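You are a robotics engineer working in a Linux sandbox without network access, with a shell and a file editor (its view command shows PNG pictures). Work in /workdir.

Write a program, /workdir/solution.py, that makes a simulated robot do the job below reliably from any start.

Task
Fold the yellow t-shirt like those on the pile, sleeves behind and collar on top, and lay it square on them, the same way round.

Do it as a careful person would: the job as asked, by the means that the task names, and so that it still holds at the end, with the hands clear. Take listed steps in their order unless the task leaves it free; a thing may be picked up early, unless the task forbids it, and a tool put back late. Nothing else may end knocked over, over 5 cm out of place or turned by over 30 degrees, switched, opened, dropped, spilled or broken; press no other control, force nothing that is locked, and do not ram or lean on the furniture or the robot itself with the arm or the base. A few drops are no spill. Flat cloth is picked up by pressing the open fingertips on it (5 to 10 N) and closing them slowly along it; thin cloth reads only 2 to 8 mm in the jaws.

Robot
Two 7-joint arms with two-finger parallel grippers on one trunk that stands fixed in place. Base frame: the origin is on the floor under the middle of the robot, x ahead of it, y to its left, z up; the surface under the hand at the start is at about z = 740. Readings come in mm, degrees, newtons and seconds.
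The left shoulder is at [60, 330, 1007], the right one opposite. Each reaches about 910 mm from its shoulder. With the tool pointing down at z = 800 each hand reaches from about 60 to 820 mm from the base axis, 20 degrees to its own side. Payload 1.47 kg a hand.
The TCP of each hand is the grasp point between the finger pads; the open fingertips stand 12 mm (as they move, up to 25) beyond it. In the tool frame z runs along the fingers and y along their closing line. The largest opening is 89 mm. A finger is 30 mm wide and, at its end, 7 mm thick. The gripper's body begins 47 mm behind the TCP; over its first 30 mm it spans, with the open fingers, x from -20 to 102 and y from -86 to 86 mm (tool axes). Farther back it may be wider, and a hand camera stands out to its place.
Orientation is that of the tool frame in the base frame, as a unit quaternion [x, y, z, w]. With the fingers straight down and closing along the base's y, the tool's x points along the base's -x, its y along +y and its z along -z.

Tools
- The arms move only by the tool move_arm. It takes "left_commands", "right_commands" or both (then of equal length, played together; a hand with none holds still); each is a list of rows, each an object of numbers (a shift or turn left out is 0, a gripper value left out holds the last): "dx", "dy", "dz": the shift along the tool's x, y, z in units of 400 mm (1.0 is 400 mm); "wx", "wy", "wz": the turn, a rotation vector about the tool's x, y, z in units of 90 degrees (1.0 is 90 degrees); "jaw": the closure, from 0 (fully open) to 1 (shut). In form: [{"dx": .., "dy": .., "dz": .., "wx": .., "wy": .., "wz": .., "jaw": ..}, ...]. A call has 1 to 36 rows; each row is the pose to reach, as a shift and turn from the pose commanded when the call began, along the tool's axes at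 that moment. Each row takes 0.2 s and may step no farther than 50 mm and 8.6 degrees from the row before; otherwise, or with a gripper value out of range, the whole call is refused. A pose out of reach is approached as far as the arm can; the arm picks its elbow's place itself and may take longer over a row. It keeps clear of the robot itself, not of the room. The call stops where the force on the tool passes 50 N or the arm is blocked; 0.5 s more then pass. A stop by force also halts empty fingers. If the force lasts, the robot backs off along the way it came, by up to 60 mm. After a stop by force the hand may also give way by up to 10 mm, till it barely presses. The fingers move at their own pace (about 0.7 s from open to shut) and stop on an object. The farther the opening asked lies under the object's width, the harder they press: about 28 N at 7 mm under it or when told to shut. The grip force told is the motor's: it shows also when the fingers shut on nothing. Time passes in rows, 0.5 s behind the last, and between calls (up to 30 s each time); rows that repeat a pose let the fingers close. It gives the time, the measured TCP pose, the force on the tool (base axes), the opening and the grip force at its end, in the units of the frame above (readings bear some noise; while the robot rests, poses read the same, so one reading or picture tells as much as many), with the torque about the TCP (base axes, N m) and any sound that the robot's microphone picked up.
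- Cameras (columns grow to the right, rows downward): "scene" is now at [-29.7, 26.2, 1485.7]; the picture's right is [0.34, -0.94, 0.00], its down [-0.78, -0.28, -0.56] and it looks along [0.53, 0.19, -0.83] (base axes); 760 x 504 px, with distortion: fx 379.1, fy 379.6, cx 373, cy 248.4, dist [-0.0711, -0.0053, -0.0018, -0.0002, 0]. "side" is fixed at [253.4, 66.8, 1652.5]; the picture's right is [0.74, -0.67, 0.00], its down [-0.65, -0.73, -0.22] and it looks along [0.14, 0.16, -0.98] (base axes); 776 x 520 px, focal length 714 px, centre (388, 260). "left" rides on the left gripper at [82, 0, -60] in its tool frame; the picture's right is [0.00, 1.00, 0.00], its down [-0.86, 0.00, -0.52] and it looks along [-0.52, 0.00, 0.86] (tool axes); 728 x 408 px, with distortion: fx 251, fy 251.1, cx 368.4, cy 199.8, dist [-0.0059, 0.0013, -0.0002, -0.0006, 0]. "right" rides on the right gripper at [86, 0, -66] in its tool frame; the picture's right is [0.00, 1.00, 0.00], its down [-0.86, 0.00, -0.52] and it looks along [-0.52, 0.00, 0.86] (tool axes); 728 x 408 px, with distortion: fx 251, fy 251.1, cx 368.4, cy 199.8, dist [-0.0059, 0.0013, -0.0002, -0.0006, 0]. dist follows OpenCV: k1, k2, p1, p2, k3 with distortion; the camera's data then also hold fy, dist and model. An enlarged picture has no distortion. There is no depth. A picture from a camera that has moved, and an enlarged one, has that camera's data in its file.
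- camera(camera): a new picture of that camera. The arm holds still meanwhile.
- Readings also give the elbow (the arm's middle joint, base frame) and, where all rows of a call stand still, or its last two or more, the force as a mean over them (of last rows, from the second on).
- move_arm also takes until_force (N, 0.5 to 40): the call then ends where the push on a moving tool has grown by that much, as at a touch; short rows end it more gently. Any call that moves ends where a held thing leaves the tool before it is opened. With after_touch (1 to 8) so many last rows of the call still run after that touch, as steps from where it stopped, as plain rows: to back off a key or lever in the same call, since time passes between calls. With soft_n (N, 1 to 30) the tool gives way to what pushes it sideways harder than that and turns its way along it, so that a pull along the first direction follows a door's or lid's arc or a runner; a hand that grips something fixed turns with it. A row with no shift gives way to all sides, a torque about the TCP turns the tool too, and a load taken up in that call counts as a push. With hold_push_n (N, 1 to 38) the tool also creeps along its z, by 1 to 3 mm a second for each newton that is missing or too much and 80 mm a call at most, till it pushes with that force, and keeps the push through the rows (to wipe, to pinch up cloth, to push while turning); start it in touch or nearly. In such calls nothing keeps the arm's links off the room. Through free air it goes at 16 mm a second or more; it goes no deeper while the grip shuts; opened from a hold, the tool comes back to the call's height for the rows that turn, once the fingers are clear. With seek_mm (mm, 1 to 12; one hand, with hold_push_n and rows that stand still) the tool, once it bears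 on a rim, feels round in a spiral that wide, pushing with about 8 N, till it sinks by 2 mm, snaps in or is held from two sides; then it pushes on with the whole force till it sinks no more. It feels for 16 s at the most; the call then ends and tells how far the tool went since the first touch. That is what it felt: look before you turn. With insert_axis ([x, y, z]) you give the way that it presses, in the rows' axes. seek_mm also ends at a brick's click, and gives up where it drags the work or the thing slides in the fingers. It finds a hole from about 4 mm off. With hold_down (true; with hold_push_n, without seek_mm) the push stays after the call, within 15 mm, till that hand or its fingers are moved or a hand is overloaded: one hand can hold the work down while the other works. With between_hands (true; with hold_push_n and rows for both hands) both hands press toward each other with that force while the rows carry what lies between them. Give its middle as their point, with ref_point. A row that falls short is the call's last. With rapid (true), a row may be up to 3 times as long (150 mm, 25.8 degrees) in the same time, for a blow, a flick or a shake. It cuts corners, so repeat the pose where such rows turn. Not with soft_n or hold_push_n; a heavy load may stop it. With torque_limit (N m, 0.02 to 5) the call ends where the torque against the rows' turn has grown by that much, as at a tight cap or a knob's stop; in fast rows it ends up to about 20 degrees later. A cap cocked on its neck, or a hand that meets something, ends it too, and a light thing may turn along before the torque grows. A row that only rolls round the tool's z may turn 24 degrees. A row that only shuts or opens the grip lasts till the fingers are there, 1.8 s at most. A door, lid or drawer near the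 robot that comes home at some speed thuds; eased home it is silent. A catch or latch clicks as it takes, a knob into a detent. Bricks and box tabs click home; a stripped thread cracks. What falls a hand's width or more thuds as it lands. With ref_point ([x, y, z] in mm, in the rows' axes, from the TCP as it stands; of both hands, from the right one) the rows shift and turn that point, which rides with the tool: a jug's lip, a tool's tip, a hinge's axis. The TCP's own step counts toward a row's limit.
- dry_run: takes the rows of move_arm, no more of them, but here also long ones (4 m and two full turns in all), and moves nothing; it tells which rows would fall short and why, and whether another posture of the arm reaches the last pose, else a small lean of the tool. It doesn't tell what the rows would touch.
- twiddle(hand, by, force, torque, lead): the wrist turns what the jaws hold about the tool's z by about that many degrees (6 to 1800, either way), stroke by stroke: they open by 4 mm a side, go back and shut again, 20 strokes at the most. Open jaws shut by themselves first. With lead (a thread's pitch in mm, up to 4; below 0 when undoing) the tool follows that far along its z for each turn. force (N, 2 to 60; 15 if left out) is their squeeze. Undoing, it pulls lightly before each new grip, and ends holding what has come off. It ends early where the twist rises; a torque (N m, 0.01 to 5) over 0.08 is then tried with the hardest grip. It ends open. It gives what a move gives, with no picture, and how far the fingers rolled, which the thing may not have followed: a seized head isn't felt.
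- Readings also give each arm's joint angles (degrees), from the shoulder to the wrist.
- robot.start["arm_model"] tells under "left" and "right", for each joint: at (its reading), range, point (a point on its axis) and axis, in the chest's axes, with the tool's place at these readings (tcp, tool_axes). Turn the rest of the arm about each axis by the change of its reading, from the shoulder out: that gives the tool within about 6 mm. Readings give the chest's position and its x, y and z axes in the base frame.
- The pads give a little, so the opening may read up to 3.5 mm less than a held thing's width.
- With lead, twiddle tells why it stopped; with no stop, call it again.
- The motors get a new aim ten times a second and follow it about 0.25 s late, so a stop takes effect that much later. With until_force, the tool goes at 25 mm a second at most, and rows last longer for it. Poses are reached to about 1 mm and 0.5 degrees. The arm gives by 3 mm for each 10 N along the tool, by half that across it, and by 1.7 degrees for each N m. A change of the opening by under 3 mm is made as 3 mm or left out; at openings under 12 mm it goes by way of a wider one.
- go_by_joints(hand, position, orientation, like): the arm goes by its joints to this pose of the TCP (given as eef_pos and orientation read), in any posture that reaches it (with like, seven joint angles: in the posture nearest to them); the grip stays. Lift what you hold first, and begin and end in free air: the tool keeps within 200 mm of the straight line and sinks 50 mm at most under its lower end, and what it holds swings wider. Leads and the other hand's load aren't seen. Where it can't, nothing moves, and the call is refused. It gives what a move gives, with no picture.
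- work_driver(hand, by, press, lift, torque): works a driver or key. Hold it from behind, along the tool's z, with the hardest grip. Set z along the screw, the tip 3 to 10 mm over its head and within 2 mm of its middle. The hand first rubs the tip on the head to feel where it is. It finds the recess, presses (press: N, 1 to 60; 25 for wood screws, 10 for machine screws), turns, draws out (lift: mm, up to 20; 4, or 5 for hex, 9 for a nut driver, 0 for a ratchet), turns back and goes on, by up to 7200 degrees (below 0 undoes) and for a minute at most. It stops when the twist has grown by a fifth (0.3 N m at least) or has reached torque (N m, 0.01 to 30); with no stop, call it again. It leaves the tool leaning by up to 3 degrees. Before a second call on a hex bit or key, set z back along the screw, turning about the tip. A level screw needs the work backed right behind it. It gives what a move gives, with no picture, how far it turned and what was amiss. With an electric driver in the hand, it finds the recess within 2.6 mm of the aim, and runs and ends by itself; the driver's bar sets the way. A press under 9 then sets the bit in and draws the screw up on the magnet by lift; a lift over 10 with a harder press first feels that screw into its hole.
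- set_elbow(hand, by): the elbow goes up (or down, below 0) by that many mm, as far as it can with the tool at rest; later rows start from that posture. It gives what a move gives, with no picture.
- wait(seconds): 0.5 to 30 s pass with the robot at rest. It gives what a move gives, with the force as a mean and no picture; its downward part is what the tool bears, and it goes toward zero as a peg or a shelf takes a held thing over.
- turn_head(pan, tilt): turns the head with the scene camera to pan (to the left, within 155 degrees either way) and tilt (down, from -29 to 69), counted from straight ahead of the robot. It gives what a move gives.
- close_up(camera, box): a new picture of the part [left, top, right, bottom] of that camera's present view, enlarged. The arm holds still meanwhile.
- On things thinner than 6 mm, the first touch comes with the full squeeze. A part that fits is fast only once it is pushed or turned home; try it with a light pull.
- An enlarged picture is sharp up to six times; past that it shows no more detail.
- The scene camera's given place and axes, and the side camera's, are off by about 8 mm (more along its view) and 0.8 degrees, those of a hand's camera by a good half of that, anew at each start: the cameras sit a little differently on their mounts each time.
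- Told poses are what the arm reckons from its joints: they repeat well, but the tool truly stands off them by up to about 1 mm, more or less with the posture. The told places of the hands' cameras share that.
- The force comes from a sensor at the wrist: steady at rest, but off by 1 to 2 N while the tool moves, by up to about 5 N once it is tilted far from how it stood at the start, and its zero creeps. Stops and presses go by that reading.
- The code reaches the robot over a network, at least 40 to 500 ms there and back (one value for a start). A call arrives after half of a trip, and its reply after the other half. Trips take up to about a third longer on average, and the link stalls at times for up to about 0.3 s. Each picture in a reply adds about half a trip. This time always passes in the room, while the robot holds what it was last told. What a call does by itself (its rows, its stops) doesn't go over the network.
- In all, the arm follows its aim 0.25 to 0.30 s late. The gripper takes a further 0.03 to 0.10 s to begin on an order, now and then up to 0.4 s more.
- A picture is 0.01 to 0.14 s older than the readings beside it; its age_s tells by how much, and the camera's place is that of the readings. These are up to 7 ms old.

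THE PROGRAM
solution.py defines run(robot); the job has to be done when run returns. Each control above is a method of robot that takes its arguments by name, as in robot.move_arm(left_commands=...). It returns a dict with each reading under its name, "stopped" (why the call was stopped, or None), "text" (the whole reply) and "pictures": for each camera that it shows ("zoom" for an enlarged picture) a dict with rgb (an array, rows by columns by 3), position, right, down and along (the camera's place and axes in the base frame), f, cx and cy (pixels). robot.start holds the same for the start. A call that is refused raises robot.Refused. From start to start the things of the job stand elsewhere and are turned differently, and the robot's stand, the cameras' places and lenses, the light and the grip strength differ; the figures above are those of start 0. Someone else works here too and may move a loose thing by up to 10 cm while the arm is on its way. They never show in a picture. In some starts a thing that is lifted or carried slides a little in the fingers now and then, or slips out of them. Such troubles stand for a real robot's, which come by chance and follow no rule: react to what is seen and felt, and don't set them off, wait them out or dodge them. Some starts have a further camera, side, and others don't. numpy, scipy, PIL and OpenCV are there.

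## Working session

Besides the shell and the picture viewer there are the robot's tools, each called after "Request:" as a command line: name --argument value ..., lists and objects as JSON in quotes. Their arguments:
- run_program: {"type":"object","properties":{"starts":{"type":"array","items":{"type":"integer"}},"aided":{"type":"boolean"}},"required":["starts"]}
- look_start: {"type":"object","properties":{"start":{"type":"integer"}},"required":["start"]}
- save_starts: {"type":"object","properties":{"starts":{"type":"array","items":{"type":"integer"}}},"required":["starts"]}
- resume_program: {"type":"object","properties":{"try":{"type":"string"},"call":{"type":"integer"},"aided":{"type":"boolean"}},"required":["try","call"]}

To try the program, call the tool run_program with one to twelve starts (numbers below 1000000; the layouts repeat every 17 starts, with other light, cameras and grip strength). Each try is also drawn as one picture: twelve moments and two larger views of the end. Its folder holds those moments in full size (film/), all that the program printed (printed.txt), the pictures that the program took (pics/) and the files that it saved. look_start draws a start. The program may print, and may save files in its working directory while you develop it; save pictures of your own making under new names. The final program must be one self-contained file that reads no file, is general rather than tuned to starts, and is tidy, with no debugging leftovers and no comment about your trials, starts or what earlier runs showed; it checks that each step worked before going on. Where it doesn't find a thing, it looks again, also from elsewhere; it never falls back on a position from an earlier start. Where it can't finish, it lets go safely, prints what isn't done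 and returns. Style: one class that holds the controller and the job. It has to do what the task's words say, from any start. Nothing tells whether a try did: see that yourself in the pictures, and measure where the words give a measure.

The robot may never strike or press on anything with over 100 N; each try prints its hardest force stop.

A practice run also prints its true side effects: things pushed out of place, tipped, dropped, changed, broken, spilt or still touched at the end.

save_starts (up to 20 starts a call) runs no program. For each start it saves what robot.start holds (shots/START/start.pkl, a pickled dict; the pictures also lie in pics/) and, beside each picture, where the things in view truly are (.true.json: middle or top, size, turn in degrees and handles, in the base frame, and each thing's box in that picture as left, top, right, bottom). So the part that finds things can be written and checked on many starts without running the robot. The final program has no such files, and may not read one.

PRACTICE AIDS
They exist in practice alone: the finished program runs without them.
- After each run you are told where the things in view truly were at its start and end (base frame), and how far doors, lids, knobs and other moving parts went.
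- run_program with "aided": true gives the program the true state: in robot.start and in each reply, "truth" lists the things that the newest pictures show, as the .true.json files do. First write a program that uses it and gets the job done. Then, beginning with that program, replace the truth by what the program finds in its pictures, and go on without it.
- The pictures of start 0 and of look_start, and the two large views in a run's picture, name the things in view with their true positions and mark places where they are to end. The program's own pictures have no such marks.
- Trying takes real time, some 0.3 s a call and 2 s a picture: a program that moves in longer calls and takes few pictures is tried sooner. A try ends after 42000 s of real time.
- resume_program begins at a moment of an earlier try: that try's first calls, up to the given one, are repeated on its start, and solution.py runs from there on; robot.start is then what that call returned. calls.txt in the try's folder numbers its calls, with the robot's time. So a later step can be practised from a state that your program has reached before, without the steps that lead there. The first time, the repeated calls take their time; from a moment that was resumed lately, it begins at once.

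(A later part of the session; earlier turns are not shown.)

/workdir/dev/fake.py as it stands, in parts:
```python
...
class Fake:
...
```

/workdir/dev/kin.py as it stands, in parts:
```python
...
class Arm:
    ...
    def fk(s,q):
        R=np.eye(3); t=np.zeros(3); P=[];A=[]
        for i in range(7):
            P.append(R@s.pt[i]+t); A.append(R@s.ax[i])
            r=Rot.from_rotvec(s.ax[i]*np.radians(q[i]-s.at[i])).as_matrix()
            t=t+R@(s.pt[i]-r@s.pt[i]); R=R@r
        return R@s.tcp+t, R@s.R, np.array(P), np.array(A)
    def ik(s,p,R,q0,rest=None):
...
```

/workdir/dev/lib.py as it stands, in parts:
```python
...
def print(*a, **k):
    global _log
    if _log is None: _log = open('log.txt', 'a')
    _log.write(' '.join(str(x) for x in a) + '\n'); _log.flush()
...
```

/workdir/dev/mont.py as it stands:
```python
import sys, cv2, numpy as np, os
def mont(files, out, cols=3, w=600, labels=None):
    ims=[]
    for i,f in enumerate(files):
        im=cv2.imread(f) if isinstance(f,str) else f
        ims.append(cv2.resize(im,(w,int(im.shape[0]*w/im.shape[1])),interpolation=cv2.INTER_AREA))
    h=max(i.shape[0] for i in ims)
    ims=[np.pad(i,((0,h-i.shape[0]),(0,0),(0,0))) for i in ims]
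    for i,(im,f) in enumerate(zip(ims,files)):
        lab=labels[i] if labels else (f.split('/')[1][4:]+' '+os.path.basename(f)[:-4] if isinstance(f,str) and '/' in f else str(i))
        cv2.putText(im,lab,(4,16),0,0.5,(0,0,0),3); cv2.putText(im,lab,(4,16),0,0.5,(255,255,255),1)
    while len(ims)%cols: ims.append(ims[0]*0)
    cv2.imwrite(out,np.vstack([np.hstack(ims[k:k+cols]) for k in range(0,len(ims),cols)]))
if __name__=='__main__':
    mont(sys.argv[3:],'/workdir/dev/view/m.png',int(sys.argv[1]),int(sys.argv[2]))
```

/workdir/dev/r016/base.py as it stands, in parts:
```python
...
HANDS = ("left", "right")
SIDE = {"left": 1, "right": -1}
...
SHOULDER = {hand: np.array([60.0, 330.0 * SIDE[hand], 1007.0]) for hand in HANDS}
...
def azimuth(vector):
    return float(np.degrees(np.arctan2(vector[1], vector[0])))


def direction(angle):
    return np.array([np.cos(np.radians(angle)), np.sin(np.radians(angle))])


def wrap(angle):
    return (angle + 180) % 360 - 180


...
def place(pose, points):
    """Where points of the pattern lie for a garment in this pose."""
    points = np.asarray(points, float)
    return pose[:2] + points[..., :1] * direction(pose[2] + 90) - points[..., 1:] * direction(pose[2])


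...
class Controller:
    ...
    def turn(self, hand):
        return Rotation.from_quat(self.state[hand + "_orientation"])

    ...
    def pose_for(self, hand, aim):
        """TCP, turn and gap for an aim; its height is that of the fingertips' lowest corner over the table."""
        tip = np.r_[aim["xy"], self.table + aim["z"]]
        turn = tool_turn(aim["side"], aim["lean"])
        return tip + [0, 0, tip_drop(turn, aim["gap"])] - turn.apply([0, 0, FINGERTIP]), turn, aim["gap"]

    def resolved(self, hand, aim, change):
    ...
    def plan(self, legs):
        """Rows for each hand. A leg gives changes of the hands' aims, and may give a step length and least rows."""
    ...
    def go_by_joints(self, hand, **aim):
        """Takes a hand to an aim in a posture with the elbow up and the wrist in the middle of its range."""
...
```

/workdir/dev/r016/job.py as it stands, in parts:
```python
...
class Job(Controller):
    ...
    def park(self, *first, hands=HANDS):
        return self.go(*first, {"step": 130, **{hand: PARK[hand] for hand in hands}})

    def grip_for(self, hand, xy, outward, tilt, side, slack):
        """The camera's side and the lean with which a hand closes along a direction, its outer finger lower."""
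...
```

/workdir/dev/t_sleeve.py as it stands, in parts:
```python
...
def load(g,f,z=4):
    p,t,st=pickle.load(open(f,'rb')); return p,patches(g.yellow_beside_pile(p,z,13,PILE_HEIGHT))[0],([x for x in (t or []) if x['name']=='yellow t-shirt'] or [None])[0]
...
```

```bash
cd /workdir; cat > dev/caps.py <<'EOF'
import sys,os; sys.path[:0]=['/workdir/dev']
import pickle, numpy as np, itertools
from kin import Arm
from base import *
np.set_printoptions(precision=0,suppress=True,linewidth=200)
S=pickle.load(open('/workdir/shots/10/start.pkl','rb'))
ARM={h:Arm(S['arm_model'][h],np.array(S['chest position'])) for h in HANDS}
def chain(h,tcp,turn,q0=None):
    if q0 is None:
        away=azimuth(tcp-SHOULDER[h]); side=azimuth(turn.apply([1,0,0]))
        q0=[-SIDE[h]*away,0,0,100,0,80,-SIDE[h]*wrap(away-side)]
    q,e1,e2=ARM[h].ik(tcp,turn.as_matrix(),q0,rest=0.)
    x,R,P,A=ARM[h].fk(q)
    z=R[:,2]
    segs={'up':(P[0],P[2]),'el':(P[2],P[3]),'fore':(P[3],P[4]),'wr':(P[4],tcp-247*z),'fl':(tcp-(247+60)*z,tcp-120*z),'hand':(tcp-120*z,tcp-50*z),'cam':(tcp-60*z,tcp-60*z+R[:,0]*86)}
    return q,segs,e1
T=np.linspace(0,1,12)[:,None]
def dist(a,b):
    best=(1e9,)
    for n,(p,q) in a.items():
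        A=p+(q-p)*T
        for m,(r,s) in b.items():
            B=r+(s-r)*T; d=np.linalg.norm(A[:,None]-B[None],axis=-1).min()
            if d<best[0]: best=(round(d),n,m)
    return best
def clearance(rows):
    q={h:None for h in HANDS}; out=[]
    for k in range(len(rows['left'])):
        s={};e=0
        for h in HANDS: q[h],s[h],e1=chain(h,rows[h][k][0],rows[h][k][1],q[h]); e=max(e,e1)
        out.append(dist(s['left'],s['right'])+(round(e),round(q['left'][5]),round(q['right'][5])))
    return out
if __name__=='__main__':
    import fake,re; from job import *
    g=Job(fake.Fake(10)); g.go_by_joints("right", xy=(480, -480), z=135); g.go_by_joints("left", xy=(600, 200), z=165); g.park()
    L=[l for l in open('/workdir/runs/017_start10/log.txt') if l.startswith('DRY')]
    for l,(pose,sl,hd,arc,ls) in zip(L,itertools.product([(390,-110,197),(390,-110,192),(322,-149,191),(297,-132,184),(275,-160,180)],[(233,105),(180,110)],[400,425],[.38,.22],[-60,-130])):
        if ls!=-60: continue
        pose=np.array(pose,float); P={'right':(150,hd),'left':sl}; Tg={'right':(30,hd),'left':(210-sl[0],sl[1])}
        out={'right':pose[2]+90,'left':pose[2]+100}; S_={h:place(pose,P[h]) for h in P}; E={h:place(pose,Tg[h]) for h in P}
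        A={h:dict(g.grip_for(h,S_[h],out[h],6,0 if h=='right' else ls,70),xy=S_[h],z=80,gap=26) for h in P}
        legs=[{'step':130,**A},{h:dict(z=3,gap=0) for h in P}]; n=9
        for k in range(1,n+1):
            al,up=(1-np.cos(np.pi*k/n))/2,np.sin(np.pi*k/n)
            legs.append({h:dict(xy=S_[h]+(E[h]-S_[h])*al,z=3+12*k/n+arc*np.linalg.norm(E[h]-S_[h])*up,lean=A[h]['lean']*(1-al)) for h in P})
        legs.append({h:dict(z=85) for h in P})
        rows,_=g.plan(legs); c=clearance(rows)
        m=re.search(r'short: row ([0-9, ]*)',l)
        print(pose,sl,hd,arc,A['left']['lean'],A['right']['lean'],m and m.group(1),[x[0] for x in c[5:]],min(c)[1:3])
EOF
time python3 dev/caps.py
```

```text
[ 390. -110.  197.] (233, 105) 400 0.38 [ 39. -10.] [22. 13.] 12  [128, 52, 71, 88, 60, 36, 31, 39, 51, 65, 77, 82, 84, 85, 85] ('fl', 'fore')
[ 390. -110.  197.] (233, 105) 400 0.22 [ 39. -10.] [22. 13.] None [128, 52, 71, 88, 69, 46, 42, 46, 56, 67, 78, 83, 84, 85, 85] ('fl', 'fore')
[ 390. -110.  197.] (233, 105) 425 0.38 [ 39. -10.] [27. 15.] 11, 12  [118, 41, 60, 76, 47, 28, 26, 36, 49, 64, 77, 84, 86, 86, 86] ('wr', 'fore')
[ 390. -110.  197.] (233, 105) 425 0.22 [ 39. -10.] [27. 15.] 12  [118, 41, 60, 76, 57, 39, 37, 41, 53, 66, 78, 84, 86, 86, 86] ('fl', 'fore')
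[ 390. -110.  197.] (180, 110) 400 0.38 [31.  2.] [22. 13.] 12, 13, 14  [133, 13, 32, 49, 34, 15, 11, 18, 22, 25, 31, 30, 31, 32, 33] ('fl', 'fore')
[ 390. -110.  197.] (180, 110) 400 0.22 [31.  2.] [22. 13.] 12, 13, 14  [133, 13, 32, 49, 38, 22, 15, 17, 22, 26, 32, 31, 31, 32, 33] ('fl', 'fore')
[ 390. -110.  197.] (180, 110) 425 0.38 [31.  2.] [27. 15.] None [129, 7, 20, 35, 20, 4, 11, 15, 20, 25, 32, 32, 34, 33, 34] ('fl', 'fore')
[ 390. -110.  197.] (180, 110) 425 0.22 [31.  2.] [27. 15.] 13  [129, 7, 20, 35, 24, 7, 9, 17, 20, 26, 32, 32, 34, 33, 34] ('fl', 'fore')
[ 390. -110.  192.] (233, 105) 400 0.38 [ 33. -14.] [18. 10.] 11, 12, 13, 14  [147, 46, 61, 76, 54, 43, 45, 53, 65, 78, 90, 95, 97, 97, 97] ('fl', 'fore')
[ 390. -110.  192.] (233, 105) 400 0.22 [ 33. -14.] [18. 10.] 12, 13, 17  [147, 46, 61, 76, 61, 50, 52, 59, 69, 80, 90, 95, 97, 97, 97] ('fl', 'fore')
[ 390. -110.  192.] (233, 105) 425 0.38 [ 33. -14.] [24.  9.] 11, 12, 13  [134, 39, 51, 65, 46, 38, 39, 49, 62, 76, 90, 97, 99, 99, 99] ('fl', 'fore')
[ 390. -110.  192.] (233, 105) 425 0.22 [ 33. -14.] [24.  9.] 12, 13, 17  [134, 39, 51, 65, 51, 44, 46, 54, 66, 79, 91, 97, 99, 99, 99] ('fl', 'fore')
[ 390. -110.  192.] (180, 110) 400 0.38 [31. -1.] [18. 10.] 12, 13  [150, 25, 41, 57, 43, 27, 28, 32, 36, 40, 43, 44, 44, 44, 44] ('fl', 'fore')
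[ 390. -110.  192.] (180, 110) 400 0.22 [31. -1.] [18. 10.] 12, 13, 14  [150, 25, 41, 57, 47, 32, 32, 34, 38, 41, 43, 43, 44, 44, 44] ('fl', 'fore')
[ 390. -110.  192.] (180, 110) 425 0.38 [31. -1.] [24.  9.] 12  [146, 21, 33, 48, 35, 21, 24, 28, 34, 40, 44, 46, 46, 46, 46] ('fl', 'fore')
[ 390. -110.  192.] (180, 110) 425 0.22 [31. -1.] [24.  9.] 12  [146, 21, 33, 48, 38, 25, 27, 31, 35, 41, 44, 46, 46, 46, 46] ('fl', 'fore')
[ 322. -149.  191.] (233, 105) 400 0.38 [ 38. -14.] [4. 7.] 12, 13  [175, 90, 109, 129, 107, 79, 57, 60, 70, 80, 88, 94, 95, 94, 94] ('fl', 'fore')
[ 322. -149.  191.] (233, 105) 400 0.22 [ 38. -14.] [4. 7.] None [175, 90, 109, 129, 116, 98, 75, 69, 75, 83, 90, 93, 95, 94, 94] ('fl', 'fore')
[ 322. -149.  191.] (233, 105) 425 0.38 [ 38. -14.] [9. 8.] 12  [173, 86, 105, 126, 102, 74, 53, 58, 69, 80, 90, 95, 97, 97, 96] ('fl', 'el')
[ 322. -149.  191.] (233, 105) 425 0.22 [ 38. -14.] [9. 8.] 13  [173, 86, 105, 126, 111, 92, 68, 66, 74, 83, 91, 95, 97, 97, 96] ('fl', 'fore')
[ 322. -149.  191.] (180, 110) 400 0.38 [31. -1.] [4. 7.] 19, 20  [147, 54, 81, 106, 88, 66, 43, 34, 35, 38, 40, 42, 43, 42, 41] ('fl', 'fore')
[ 322. -149.  191.] (180, 110) 400 0.22 [31. -1.] [4. 7.] 16, 19, 20  [147, 54, 81, 106, 94, 77, 55, 43, 36, 39, 41, 42, 43, 42, 41] ('fl', 'fore')
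[ 322. -149.  191.] (180, 110) 425 0.38 [31. -1.] [9. 8.] 13, 14, 15  [145, 50, 77, 101, 83, 58, 38, 28, 35, 39, 42, 43, 45, 45, 44] ('fl', 'fore')
[ 322. -149.  191.] (180, 110) 425 0.22 [31. -1.] [9. 8.] 15, 16  [145, 50, 77, 101, 88, 69, 48, 34, 35, 39, 42, 43, 45, 45, 44] ('fl', 'fore')
[ 297. -132.  184.] (233, 105) 400 0.38 [ 29. -10.] [-0.  6.] 13  [163, 78, 94, 112, 93, 76, 59, 68, 83, 98, 110, 117, 120, 119, 119] ('fl', 'el')
[ 297. -132.  184.] (233, 105) 400 0.22 [ 29. -10.] [-0.  6.] None [163, 78, 94, 112, 101, 95, 80, 77, 87, 101, 111, 117, 120, 119, 119] ('fl', 'fore')
[ 297. -132.  184.] (233, 105) 425 0.38 [ 29. -10.] [-0.  6.] 12, 13  [159, 55, 75, 94, 74, 62, 53, 66, 83, 100, 112, 120, 122, 122, 122] ('fl', 'el')
[ 297. -132.  184.] (233, 105) 425 0.22 [ 29. -10.] [-0.  6.] 13  [159, 55, 75, 94, 83, 77, 66, 72, 88, 102, 113, 120, 122, 122, 122] ('fl', 'up')
[ 297. -132.  184.] (180, 110) 400 0.38 [26.  1.] [-0.  6.] None [148, 65, 93, 112, 102, 82, 61, 53, 52, 57, 63, 65, 68, 66, 67] ('fl', 'fore')
[ 297. -132.  184.] (180, 110) 400 0.22 [26.  1.] [-0.  6.] None [148, 65, 93, 112, 108, 92, 74, 64, 59, 60, 64, 66, 68, 66, 67] ('fl', 'fore')
[ 297. -132.  184.] (180, 110) 425 0.38 [26.  1.] [-0.  6.] 20  [145, 52, 73, 93, 82, 62, 44, 43, 52, 60, 65, 69, 70, 69, 69] ('fl', 'fore')
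[ 297. -132.  184.] (180, 110) 425 0.22 [26.  1.] [-0.  6.] 20  [145, 52, 73, 93, 86, 73, 58, 51, 55, 60, 65, 69, 70, 69, 69] ('fl', 'fore')
[ 275. -160.  180.] (233, 105) 400 0.38 [ 38. -15.] [0. 6.] None [251, 144, 57, 74, 92, 75, 70, 81, 93, 95, 104, 112, 117, 123, 120, 118] ('fl', 'up')
[ 275. -160.  180.] (233, 105) 400 0.22 [ 38. -15.] [0. 6.] None [251, 144, 57, 74, 92, 83, 82, 94, 116, 109, 111, 116, 119, 123, 120, 118] ('fl', 'up')
[ 275. -160.  180.] (233, 105) 425 0.38 [ 38. -15.] [0. 6.] 8, 14, 15  [248, 139, 46, 65, 86, 67, 59, 70, 88, 94, 106, 115, 120, 124, 121, 121] ('fl', 'up')
[ 275. -160.  180.] (233, 105) 425 0.22 [ 38. -15.] [0. 6.] 8  [248, 139, 46, 65, 86, 75, 72, 83, 103, 104, 110, 116, 121, 124, 121, 121] ('fl', 'up')
[ 275. -160.  180.] (180, 110) 400 0.38 [25. -5.] [0. 6.] None [170, 86, 98, 111, 105, 106, 92, 78, 72, 69, 70, 71, 76, 69, 65] ('fl', 'fore')
[ 275. -160.  180.] (180, 110) 400 0.22 [25. -5.] [0. 6.] None [170, 86, 98, 111, 108, 111, 106, 91, 82, 76, 74, 73, 76, 69, 65] ('fl', 'fore')
[ 275. -160.  180.] (180, 110) 425 0.38 [25. -5.] [0. 6.] None [168, 67, 82, 98, 91, 90, 84, 71, 68, 68, 69, 73, 76, 71, 69] ('fl', 'up')
[ 275. -160.  180.] (180, 110) 425 0.22 [25. -5.] [0. 6.] None [168, 67, 82, 98, 95, 96, 98, 84, 77, 74, 73, 74, 76, 71, 69] ('fl', 'up')
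real	0m14.729s
user	0m14.706s
sys	0m0.118s
```

```bash
cd /workdir; grep -l "'both'" runs/016_*/log.txt; for f in $(grep -l "'both'" runs/016_*/log.txt); do echo == $f; awk '/move right/{p=1} /half/{p=0} p' $f | grep -v "view\|pinched\|collar" | cut -c1-250 | head -14; done
```

```text
runs/016_start34/log.txt
runs/016_start36/log.txt
runs/016_start41/log.txt
runs/016_start44/log.txt
== runs/016_start34/log.txt
   move right hem [147. 400.] [ 29. 400.]
   move right sleeve [210. 127.] [-30. 127.]
   pinch {'right': (array([ 672., -142.]), 360, array([0., 6.])), 'left': (array([ 398., -203.]), 370, array([-1.,  6.]))}
#55 move_arm rows 8 wall 36/2278 t=98.4
      l [ 397.3 -204.4   10.5] F [0.3, -0.2, 0.0] gap 25.2 0.1 q [42, 52, 25, 74, -24, 64, 81]
      r [ 671.9 -141.7   11.7] F [0.1, 0.2, 0.4] gap 25.2 0.0 q [-10, 51, 34, 84, -25, 52, 29]
#56 move_arm rows 9 wall 117/2394 t=100.8
      l [ 398.9 -203.1    2.8] F [0.2, -0.5, 7.1] gap 4.4 4.6 q [42, 53, 24, 75, -25, 63, 81]
      r [ 672.9 -139.     1.9] F [-0.5, 0.7, 7.3] gap 2.4 28.0 q [-10, 52, 34, 84, -26, 51, 29]
#57 wait rows 0 wall 66/2461 t=101.9
#58 move_arm rows 9 wall 135/2596 t=104.3
      l [399.9  38.1  13.9] F [0.2, -0.3, 0.7] gap 2.8 27.9 q [18, 19, 24, 128, -18, 40, 65]
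      r [672.4 -25.    7.2] F [0.3, 0.5, 2.6] gap 2.4 28.1 q [5, 58, 31, 69, -25, 57, 37]
#59 move_arm rows 11 wall 110/2707 t=108.0
== runs/016_start36/log.txt
   move right hem [157. 400.] [ 19. 400.]
   move right sleeve [239. 119.] [-45. 119.]
   pinch {'right': (array([ 672., -296.]), 361, array([-0.,  6.])), 'left': (array([ 393., -384.]), 326, array([ 32., -14.]))}
#53 move_arm rows 9 wall 38/2290 t=105.6
      l [ 392.9 -383.4   17. ] F [-0.5, 0.2, -0.4] gap 24.4 0.0 q [-83, -74, 132, 63, 26, 34, 34]
      r [ 671.6 -297.9    9.9] F [-0.4, -0.2, 0.0] gap 24.4 0.1 q [-10, 42, 14, 91, -4, 48, 2]
#54 move_arm rows 9 wall 97/2387 t=108.1
      l [ 401.8 -390.5    9. ] F [-2.7, 1.5, 6.9] gap 2.0 27.6 q [-86, -77, 132, 57, 26, 35, 34]
      r [ 674.7 -293.1    1.3] F [-1.9, 0.2, 7.0] gap 2.3 27.9 q [-10, 43, 14, 91, -4, 47, 2]
#55 move_arm rows 11 wall 149/2536 t=111.1
      l [388.  -98.2  13.6] F [-0.2, 0.2, 1.2] gap 2.0 28.2 q [-85, -40, 134, 108, 30, 49, 1]
      r [ 667.6 -158.8    6.2] F [-0.7, -0.7, 1.9] gap 2.3 27.9 q [3, 45, 14, 88, -6, 48, 15]
#56 move_arm rows 11 wall 148/2684 t=115.6
      l [330.1 501.2 257.1] F [-0.3, 0.0, 0.1] gap 22.0 0.1 q [-130, 67, 130, 132, -45, 100, 35]
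== runs/016_start41/log.txt
   move right hem [147. 400.] [ 17. 400.]
   move right sleeve [188. 163.] [ -8. 163.]
   pinch {'right': (array([ 684., -304.]), 363, array([-0.,  6.])), 'left': (array([ 450., -358.]), 328, array([ 33., -13.]))}
#43 move_arm rows 9 wall 50/1655 t=83.4
      l [ 450.6 -358.6   19.8] F [0.3, 0.3, -0.1] gap 24.3 0.1 q [-84, -80, 120, 62, 46, 37, 22]
      r [ 683.8 -304.2   11.5] F [0.3, -0.3, 0.1] gap 25.2 0.0 q [-17, 45, 22, 88, -13, 50, 4]
#44 move_arm rows 9 wall 120/1775 t=86.0
      l [ 458.3 -362.8    9.4] F [-0.6, 0.6, 6.3] gap 2.1 27.7 q [-86, -82, 120, 57, 46, 37, 24]
      r [ 686.  -301.2    1.8] F [-0.9, 0.7, 7.5] gap 2.4 27.2 q [-16, 47, 22, 87, -12, 49, 4]
#45 move_arm rows 8 wall 148/1923 t=88.5
      l [ 440.3 -162.    15.3] F [0.1, -0.5, 3.7] gap 2.1 28.2 q [-89, -60, 124, 82, 46, 65, -2]
      r [ 676.1 -175.5    5.9] F [0.3, -0.2, 2.3] gap 2.4 27.7 q [-4, 47, 22, 85, -13, 50, 16]
#46 move_arm rows 11 wall 127/2050 t=92.4
      l [328.  499.8 262.3] F [0.1, 0.3, 0.1] gap 21.9 0.1 q [-59, -34, 21, 136, 12, 77, -24]
== runs/016_start44/log.txt
   move right hem [155. 400.] [  9. 400.]
   move right sleeve [175. 129.] [  5. 129.]
   pinch {'right': (array([ 838., -176.]), 381, array([26., 16.])), 'left': (array([ 592., -291.]), 331, array([ 38., -14.]))}
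#44 move_arm rows 9 wall 53/1976 t=91.9
      l [ 591.4 -290.3   17.5] F [-0.5, -0.2, -0.1] gap 25.2 0.0 q [36, 70, 34, 58, -83, 42, 69]
      r [ 837.8 -177.2   19.5] F [0.2, -0.9, 0.0] gap 24.8 0.1 q [-7, 63, 25, 68, -14, 25, -10]
#45 move_arm rows 9 wall 123/2100 t=94.7
      l [ 601.3 -295.7   14.1] F [-1.1, 0.4, 6.2] gap 2.0 27.7 q [37, 73, 33, 53, -82, 41, 68]
      r [ 846.3 -171.3    9.4] F [-1.2, -1.1, 6.1] gap 2.8 27.7 q [-6, 66, 24, 63, -14, 26, -10]
#46 move_arm rows 7 wall 123/2222 t=97.7 left hand out of reach, approached as far as the arm can: row 3 (row 3: the arm would meet the other arm; short by 24.0 mm and 5.0 degrees)
      l [ 582.2 -254.1   65.3] F [-0.5, -0.3, -0.1] gap 2.0 27.9 q [30, 63, 40, 64, -70, 51, 57]
      r [ 821.9 -121.4   57. ] F [0.1, -0.9, 0.0] gap 2.8 28.0 q [-12, 70, 50, 59, -49, 46, 11]
   NOT THERE
#47 move_arm rows 13 wall 73/2296 t=102.8
```

```bash
cd /workdir; cat > dev/caps2.py <<'EOF'
from caps import *
import fake; from job import *
g=Job(fake.Fake(10)); g.go_by_joints("right", xy=(480, -480), z=135); g.go_by_joints("left", xy=(600, 200), z=165); g.park()
def trial(pose,sl,side,Ls,Le,arc,hd=400,rt=6,re=6):
    pose=np.array(pose,float); sg=-SIDE[side]; o=OTHER[side]
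    P={side:(sg*150,hd),o:(sg*sl[0],sl[1])}; Tg={side:(sg*30,hd),o:(sg*(210-sl[0]),sl[1])}
    out={side:pose[2]+sg*90,o:pose[2]+sg*100}; S_={h:place(pose,P[h]) for h in P}; E={h:place(pose,Tg[h]) for h in P}
    A={h:dict(g.grip_for(h,S_[h],out[h],6 if h==o else rt,0 if h==side else -60*SIDE[h],70),xy=S_[h],z=3,gap=0) for h in P}
    if Ls:
        cs=azimuth(S_[o]-SHOULDER[o][:2])+SIDE[o]*25
        A[o].update(side=cs,lean=Ls*direction(cs)-6*direction(cs-SIDE[o]*90))
    rows={h:[] for h in P}; n=6
    for k in range(n+1):
        al,up=(1-np.cos(np.pi*k/n))/2,np.sin(np.pi*k/n)
        for h in P:
            if h==o and Ls: lean=A[h]['lean']*(1-al*(1-Le/Ls))
            elif h==side: lean=A[h]['lean']-(re-rt)*al*direction(out[h])
            else: lean=A[h]['lean']*(1-al)
            a=g.resolved(h,A[h],dict(xy=S_[h]+(E[h]-S_[h])*al,z=3+12*k/n+arc*np.linalg.norm(E[h]-S_[h])*up,lean=lean))
            rows[h].append(g.pose_for(h,a))
    c=clearance(rows); return f"{min(c)[0]:3d}@{int(np.argmin([x[0] for x in c]))} e{max(x[3] for x in c):<2d} q{min(x[4] for x in c):3d}/{min(x[5] for x in c):3d}"
POSES=[(390,-110,197),(390,-110,190),(322,-149,191),(297,-132,184),(275,-160,180),(275,-10,180)]
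if __name__=='__main__':
  for side in ('left','right'):
    for v in ([(0,0,.38)] if side=='left' else [(0,0,.38),(40,40,.38),(50,50,.38),(50,40,.25),(60,50,.25),(50,50,.25,400,15,25),(50,50,.25,400,6,30),(40,40,.25,400,20,30)]):
      for sl in [(233,105),(180,110)]:
        print(side,str(v).ljust(28),sl[0],' | '.join(trial(p,sl,side,*v) for p in POSES))
EOF
cd dev; time python3 caps2.py
```

```text
left (0, 0, 0.38)                 233  67@0 e0  q 43/ 35 |  33@0 e0  q 31/ 35 |  75@0 e0  q 47/ 29 |  50@0 e0  q 45/ 28 |  46@0 e0  q 41/ 26 |  19@1 e0  q 49/ 31
left (0, 0, 0.38)                 180 108@0 e0  q 43/ 37 |  79@0 e0  q 31/ 37 | 114@0 e0  q 47/ 31 |  92@0 e0  q 45/ 30 |  88@0 e0  q 41/ 28 |  48@1 e0  q 49/ 34
right (0, 0, 0.38)                 233  34@2 e0  q 34/ 28 |  51@2 e0  q 34/ 34 |  61@2 e0  q 35/ 51 |  61@2 e0  q 40/ 53 |  71@1 e0  q 40/ 48 |  24@1 e0  q 32/ 48
right (0, 0, 0.38)                 180  16@2 e0  q 47/ 28 |  35@1 e0  q 44/ 34 |  38@3 e0  q 48/ 51 |  55@3 e0  q 46/ 53 |  76@4 e0  q 47/ 48 |  43@1 e0  q 35/ 48
right (40, 40, 0.38)               233  65@1 e0  q 16/ 28 |  83@1 e0  q 15/ 34 | 114@1 e0  q 17/ 51 | 117@1 e0  q 15/ 53 | 104@1 e0  q 15/ 48 | 174@2 e0  q 13/ 48
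right (40, 40, 0.38)               180 106@1 e0  q 19/ 28 | 124@1 e0  q 18/ 34 | 149@1 e0  q 19/ 51 | 156@1 e0  q 18/ 53 | 142@1 e0  q 18/ 48 | 206@3 e0  q 18/ 48
right (50, 50, 0.38)               233  80@3 e0  q 22/ 28 |  96@3 e0  q 21/ 34 | 139@1 e0  q 23/ 51 | 143@1 e0  q 22/ 53 | 125@1 e0  q 22/ 48 | 182@2 e0  q 22/ 48
right (50, 50, 0.38)               180 116@3 e0  q 25/ 28 | 132@3 e0  q 24/ 34 | 176@1 e0  q 25/ 51 | 183@1 e0  q 25/ 53 | 164@1 e0  q 25/ 48 | 215@3 e0  q 27/ 48
right (50, 40, 0.25)               233  96@3 e0  q 15/ 28 | 112@3 e0  q 14/ 34 | 147@1 e0  q 16/ 51 | 149@1 e0  q 15/ 53 | 131@1 e0  q 14/ 48 | 197@2 e0  q 14/ 48
right (50, 40, 0.25)               180 118@4 e0  q 17/ 28 | 135@3 e0  q 16/ 34 | 179@1 e0  q 18/ 51 | 185@1 e0  q 17/ 53 | 166@1 e0  q 17/ 48 | 217@3 e0  q 18/ 48
right (60, 50, 0.25)               233 103@3 e0  q 24/ 28 | 120@3 e0  q 23/ 34 | 166@3 e0  q 25/ 51 | 179@1 e0  q 25/ 53 | 156@1 e0  q 24/ 48 | 208@2 e0  q 27/ 48
right (60, 50, 0.25)               180 125@3 e0  q 25/ 28 | 142@3 e0  q 24/ 34 | 188@3 e0  q 26/ 51 | 211@3 e0  q 26/ 53 | 191@1 e0  q 25/ 48 | 229@3 e0  q 30/ 48
right (50, 50, 0.25, 400, 15, 25)  233 105@3 e0  q 23/ 35 | 120@2 e0  q 22/ 38 | 149@1 e0  q 24/ 55 | 153@1 e0  q 23/ 55 | 133@1 e0  q 23/ 50 | 204@2 e0  q 25/ 47
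right (50, 50, 0.25, 400, 15, 25)  180 126@2 e0  q 25/ 35 | 141@2 e0  q 24/ 38 | 182@1 e0  q 26/ 55 | 189@0 e0  q 26/ 55 | 168@0 e0  q 25/ 50 | 228@2 e0  q 29/ 47
right (50, 50, 0.25, 400, 6, 30)   233 103@3 e0  q 23/ 29 | 120@3 e0  q 22/ 34 | 149@1 e0  q 24/ 51 | 151@1 e0  q 23/ 53 | 132@1 e0  q 23/ 48 | 202@2 e0  q 25/ 48
right (50, 50, 0.25, 400, 6, 30)   180 126@2 e0  q 25/ 29 | 140@2 e0  q 24/ 34 | 181@1 e0  q 26/ 51 | 187@1 e0  q 26/ 53 | 167@1 e0  q 25/ 48 | 226@2 e0  q 29/ 48
right (40, 40, 0.25, 400, 20, 30)  233  82@1 e0  q 16/ 39 | 101@1 e0  q 15/ 41 | 122@1 e0  q 17/ 57 | 128@1 e0  q 16/ 56 | 112@1 e0  q 15/ 52 | 195@2 e0  q 14/ 47
right (40, 40, 0.25, 400, 20, 30)  180 122@2 e0  q 19/ 39 | 136@2 e0  q 18/ 41 | 154@1 e0  q 19/ 57 | 164@1 e0  q 18/ 56 | 147@0 e0  q 18/ 52 | 219@2 e0  q 18/ 47
real	0m12.502s
user	0m12.637s
sys	0m0.044s
```

```bash
cd /workdir; cat dev/views.py | head -30; grep -H "   flat" runs/015_*/log.txt runs/016_*/log.txt | sed -e 's/runs\///; s/\/log.txt: *flat//' | cut -c1-110
```

```text
import sys,glob,pickle,os; sys.path.insert(0,'/workdir/dev')
from vis import *; from mont import mont
def show(f):
    p,t,st=pickle.load(open(f,'rb')); im=p['rgb'][:,:,::-1].copy()
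    sh=[x for x in (t or []) if x['name']=='yellow t-shirt']
    if sh:
        for P,c,l in zip(sh[0]['own_corners']+[sh[0]['neck']],[(255,0,0),(255,0,0),(0,0,255),(0,0,255),(0,200,0)],'01SSn'):
            u=project(p,P)
            if np.isfinite(u).all(): cv2.circle(im,(int(u[0]),int(u[1])),5,c,-1)
    return im
if __name__=='__main__':
    fs=[f for pat in sys.argv[3:] for f in sorted(glob.glob(pat),key=lambda f:(int(f.split('start')[1].split('/')[0]),f))]
    mont([show(f) for f in fs],'/workdir/dev/view/m.png',int(sys.argv[1]),int(sys.argv[2]),[f.split('/')[1][9:]+' '+os.path.basename(f)[:-4] for f in fs])
015_start17 [268.   6. 179.] 0.99 {'left': 184, 'right': 235} [705.   1.   0.] 0.97
015_start18 [ 353. -191.  196.] 0.72 {'left': 198, 'right': 183} [769. -75.  13.] 1.0
015_start18 [ 322. -149.  191.] 0.94 {'left': 235, 'right': 198} [753. -69.  10.] 1.0
015_start19 [ 279. -155.  181.] 0.76 {'left': 205, 'right': 225} [ 711. -147.    2.] 1.0
015_start19 [ 275. -139.  179.] 0.93 {'left': 205, 'right': 189} [ 709. -151.   -0.] 0.94
015_start20 [ 283. -180.  182.] 0.81 {'left': 229, 'right': 146} [ 718. -164.    2.] 0.98
015_start20 [ 273. -154.  181.] 0.89 {'left': 189, 'right': 229} [ 707. -150.    0.] 1.0
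015_start21 [ 297. -132.  184.] 1.0 {'left': 232, 'right': 233} [ 733. -104.    2.] 0.98
015_start22 [ 277. -166.  182.] 0.97 {'left': 226, 'right': 231} [ 716. -154.    1.] 0.99
015_start23 [ 288. -114.  181.] 0.86 {'left': 224, 'right': 202} [ 726. -106.    1.] 1.0
015_start27 [ 391. -105.  191.] 0.99 {'left': 230, 'right': 224} [818. -23.  11.] 0.97
015_start28 [ 388. -116.  192.] 0.99 {'left': 231, 'right': 232} [815. -25.  11.] 1.0
015_start29 [ 289. -142.  183.] 0.78 {'left': 235, 'right': 207} [ 728. -116.    3.] 0.79
015_start29 [ 274. -100.  180.] 0.99 {'left': 239, 'right': 233} [717. -95.   1.] 1.0
015_start30 [ 286. -171.  181.] 0.84 {'left': 183, 'right': 166} [ 723. -162.    1.] 0.94
015_start30 [ 270. -163.  182.] 0.75 {'left': 184, 'right': 189} [ 708. -149.    1.] 0.89
015_start30 [ 269. -151.  179.] 0.75 {'left': 197, 'right': 182} [ 710. -152.    0.] 0.79
015_start30 [ 269. -146.  179.] 0.74 {'left': 208, 'right': 192} [ 709. -151.    0.] 0.78
015_start30 [ 277. -158.  181.] 0.82 {'left': 213, 'right': 235} [ 718. -151.   -2.] 0.96
015_start33 [388. -87. 188.] 0.91 {'left': 226, 'right': 232} [820. -22.   8.] 1.0
016_start34 [284. -23. 182.] 0.8 {'left': 185, 'right': 161} [713.  -6.   3.] 1.0
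016_start34 [272.   2. 180.] 1.0 {'left': 187, 'right': 205} [703.  -2.  -1.] 1.0
016_start35 [ 334. -205.  195.] 0.99 {'left': 232, 'right': 230} [759. -86.  16.] 1.0
016_start36 [ 280. -156.  181.] 0.71 {'left': 183, 'right': 199} [ 713. -155.   -2.] 1.0
016_start36 [ 271. -157.  181.] 0.88 {'left': 230, 'right': 228} [ 707. -149.    1.] 1.0
016_start38 [ 298. -140.  183.] 0.9 {'left': 224, 'right': 212} [ 730. -119.    3.] 1.0
016_start41 [ 280. -181.  183.] 0.89 {'left': 186, 'right': 189} [ 715. -157.    3.] 1.0
016_start42 [285. -36. 183.] 0.95 {'left': 232, 'right': 174} [720.  -8.   3.] 0.96
016_start43 [ 280. -181.  184.] 0.9 {'left': 228, 'right': 233} [ 715. -155.    3.] 1.0
016_start44 [ 414. -182.  201.] 0.82 {'left': 234, 'right': 166} [823. -26.  22.] 0.91
016_start45 [ 397. -143.  195.] 0.88 {'left': 208, 'right': 205} [817. -28.  15.] 1.0
016_start47 [ 286. -165.  181.] 0.82 {'left': 189, 'right': 167} [ 708. -160.    1.] 0.96
016_start48 [278. -89. 178.] 0.88 {'left': 226, 'right': 209} [ 716. -105.   -2.] 1.0
016_start50 [ 403. -149.  196.] 0.99 {'left': 236, 'right': 231} [821. -25.  17.] 0.9
```

```bash
cd /workdir; cat dev/tops.py dev/seq.py dev/placed.py dev/final.py dev/summ.py
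```

```text
import sys,glob,pickle,os; sys.path.insert(0,'/workdir/dev')
from vis import *; from mont import mont
def show(f,half=300,z=744,dots=True):
    p,t,st=pickle.load(open(f,'rb'))
    sh=[x for x in (t or []) if x['name']=='yellow t-shirt']
    im=top(p,150,1000,-800,150,z,4.0); m=cv2.morphologyEx(yellow(im).astype(np.uint8),cv2.MORPH_OPEN,np.ones((3,3)))
    n,l,s,c=cv2.connectedComponentsWithStats(m); k=1+np.argmax(s[1:,4]); cx=1000-4*(s[k,1]+s[k,3]/2); cy=150-4*(s[k,0]+s[k,2]/2)
    cx,cy=round(cx/50)*50,round(cy/50)*50
    im=top(p,cx-half,cx+half,cy-half,cy+half,z,1.0)[:,:,::-1].copy()
    for k in range(0,2*half,50):
        for j in range(0,2*half,50): cv2.circle(im,(k,j),1,(255,255,255),-1)
    if sh and dots:
        for P,c in zip(sh[0]['own_corners']+[sh[0]['neck']],[(255,0,0),(255,0,0),(0,0,255),(0,0,255),(0,200,0)]):
            cv2.circle(im,(int(cy+half-P[1]),int(cx+half-P[0])),3,c,-1)
    cv2.putText(im,f'{cx},{cy}',(4,2*half-8),0,0.5,(0,0,0),1)
    return im
if __name__=='__main__':
    fs=[f for pat in sys.argv[4:] for f in sorted(glob.glob(pat),key=lambda f:(int(f.split('start')[1].split('/')[0]),f))]
    mont([show(f,int(sys.argv[3])) for f in fs],'/workdir/dev/view/m.png',int(sys.argv[1]),int(sys.argv[2]),[f.split('/')[1][9:]+' '+os.path.basename(f)[:-4] for f in fs])
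import sys,glob; sys.path.insert(0,'/workdir/dev')
import views, tops, placed
from mont import mont
ims=[];ls=[]
for d in sys.argv[3:]:
    fs=sorted(glob.glob(d+'/v*.pkl')); i=([k for k,f in enumerate(fs) if 'flat' in f] or [0])[-1]
    for f in fs[i:]:
        n=f.split('/')[-1][4:-4]
        if n in('pile','neck','grip'): continue
        try: im=tops.show(f,170,754) if n=='half' else placed.show(f,795) if n=='placed' else views.show(f) if n in('grip','hang','wrist') else tops.show(f,275,746)
        except Exception: continue
        ims.append(im); ls.append(d.split('start')[-1]+' '+f.split('/')[-1][:-4])
mont(ims,'/workdir/dev/view/m.png',int(sys.argv[1]),int(sys.argv[2]),ls)
import sys,glob,pickle,os,re; sys.path.insert(0,'/workdir/dev')
from job import *; from mont import mont
def show(f,z=793):
    p,t,st=pickle.load(open(f,'rb'))
    pl=[x for x in t if 'folded' in x['name']]
    if pl: c=max(pl,key=lambda x:x['centre'][2])['centre']
    else: c=[float(v) for v in re.search(r'ready \[[^\]]*\] \[([^\]]*)\]',open(os.path.dirname(f)+'/log.txt').read()).group(1).split()]; c[0]-=103
    h=170; k=1.5
    g=np.stack(np.meshgrid(c[0]+h-np.arange(2*h*k)/k,c[1]+h-np.arange(2*h*k)/k,indexing='ij'),-1)
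    im=resample(p,at_height(g,z))[:,:,::-1].copy()
    px=lambda P:(int((c[1]+h-P[1])*k),int((c[0]+h-P[0])*k))
    cv2.rectangle(im,px((c[0]+109,c[1]+92)),px((c[0]-114,c[1]-92)),(255,0,0),1)
    sh=[x for x in t if x['name']=='yellow t-shirt']
    for P,col in zip(sh[0]['own_corners']+[sh[0]['neck']],[(255,0,0),(255,0,0),(0,0,255),(0,0,255),(0,200,0)]): cv2.circle(im,px(P),3,col,-1)
    return im
if __name__=='__main__':
    fs=[f for pat in sys.argv[3:] for f in sorted(glob.glob(pat))]
    mont([show(f) for f in fs],'/workdir/dev/view/m.png',int(sys.argv[1]),int(sys.argv[2]),[f.split('/')[1]+' '+os.path.basename(f)[:-4] for f in fs])
import sys,glob,pickle,numpy as np
np.set_printoptions(precision=0,suppress=True,linewidth=200)
for f in [x for p in sys.argv[1:] for x in sorted(glob.glob(p))]:
    p,t,st=pickle.load(open(f,'rb')); sh=[x for x in t if x['name']=='yellow t-shirt'][0]; pl=max([x for x in t if 'folded' in x['name']],key=lambda x:x['centre'][2])
    c=np.array(pl['centre'][:2]); K=np.array(sh['corners'])[:,:2]-c
    print(f.split('/')[1][4:],f.split('/')[2][:3],'x',K[:,0].min(),K[:,0].max(),'y',K[:,1].min(),K[:,1].max(),'corners',K.astype(int).tolist(),'top',sh['top_z'],'neck',np.array(sh['neck'])-[*c,782],'mid',np.array(sh['centre'])-[*c,782])
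print(sh); print(pl)
import sys,glob,re
for d in [x for p in sys.argv[1:] for x in sorted(glob.glob(p))]:
    L=open(d+'/log.txt').read().split('\n'); out=[]
    for l in L:
        l=l.strip()
        if l.startswith('VAR'): out.append(re.sub(r"[{}' ]|until.*",'',l[3:]))
        elif re.match('TROUBLE|length|aside|overhang|NOT THERE|Traceback|check|packet',l) or 'leant' in l or 'blocked' in l or 'held thing' in l: out.append(re.sub(r'\s+',' ',l)[:70])
        elif l.startswith('flat ['): out.append('sl '+'/'.join(re.findall(r": (\d+)",l)))
    print(d.split('start')[-1],' | '.join(out))
```

```bash
cd /workdir; python3 dev/tops.py 6 320 290 'runs/016_start*/v*flat.pkl' 'runs/015_start30/v*flat.pkl'
```

```text
(no output)
```

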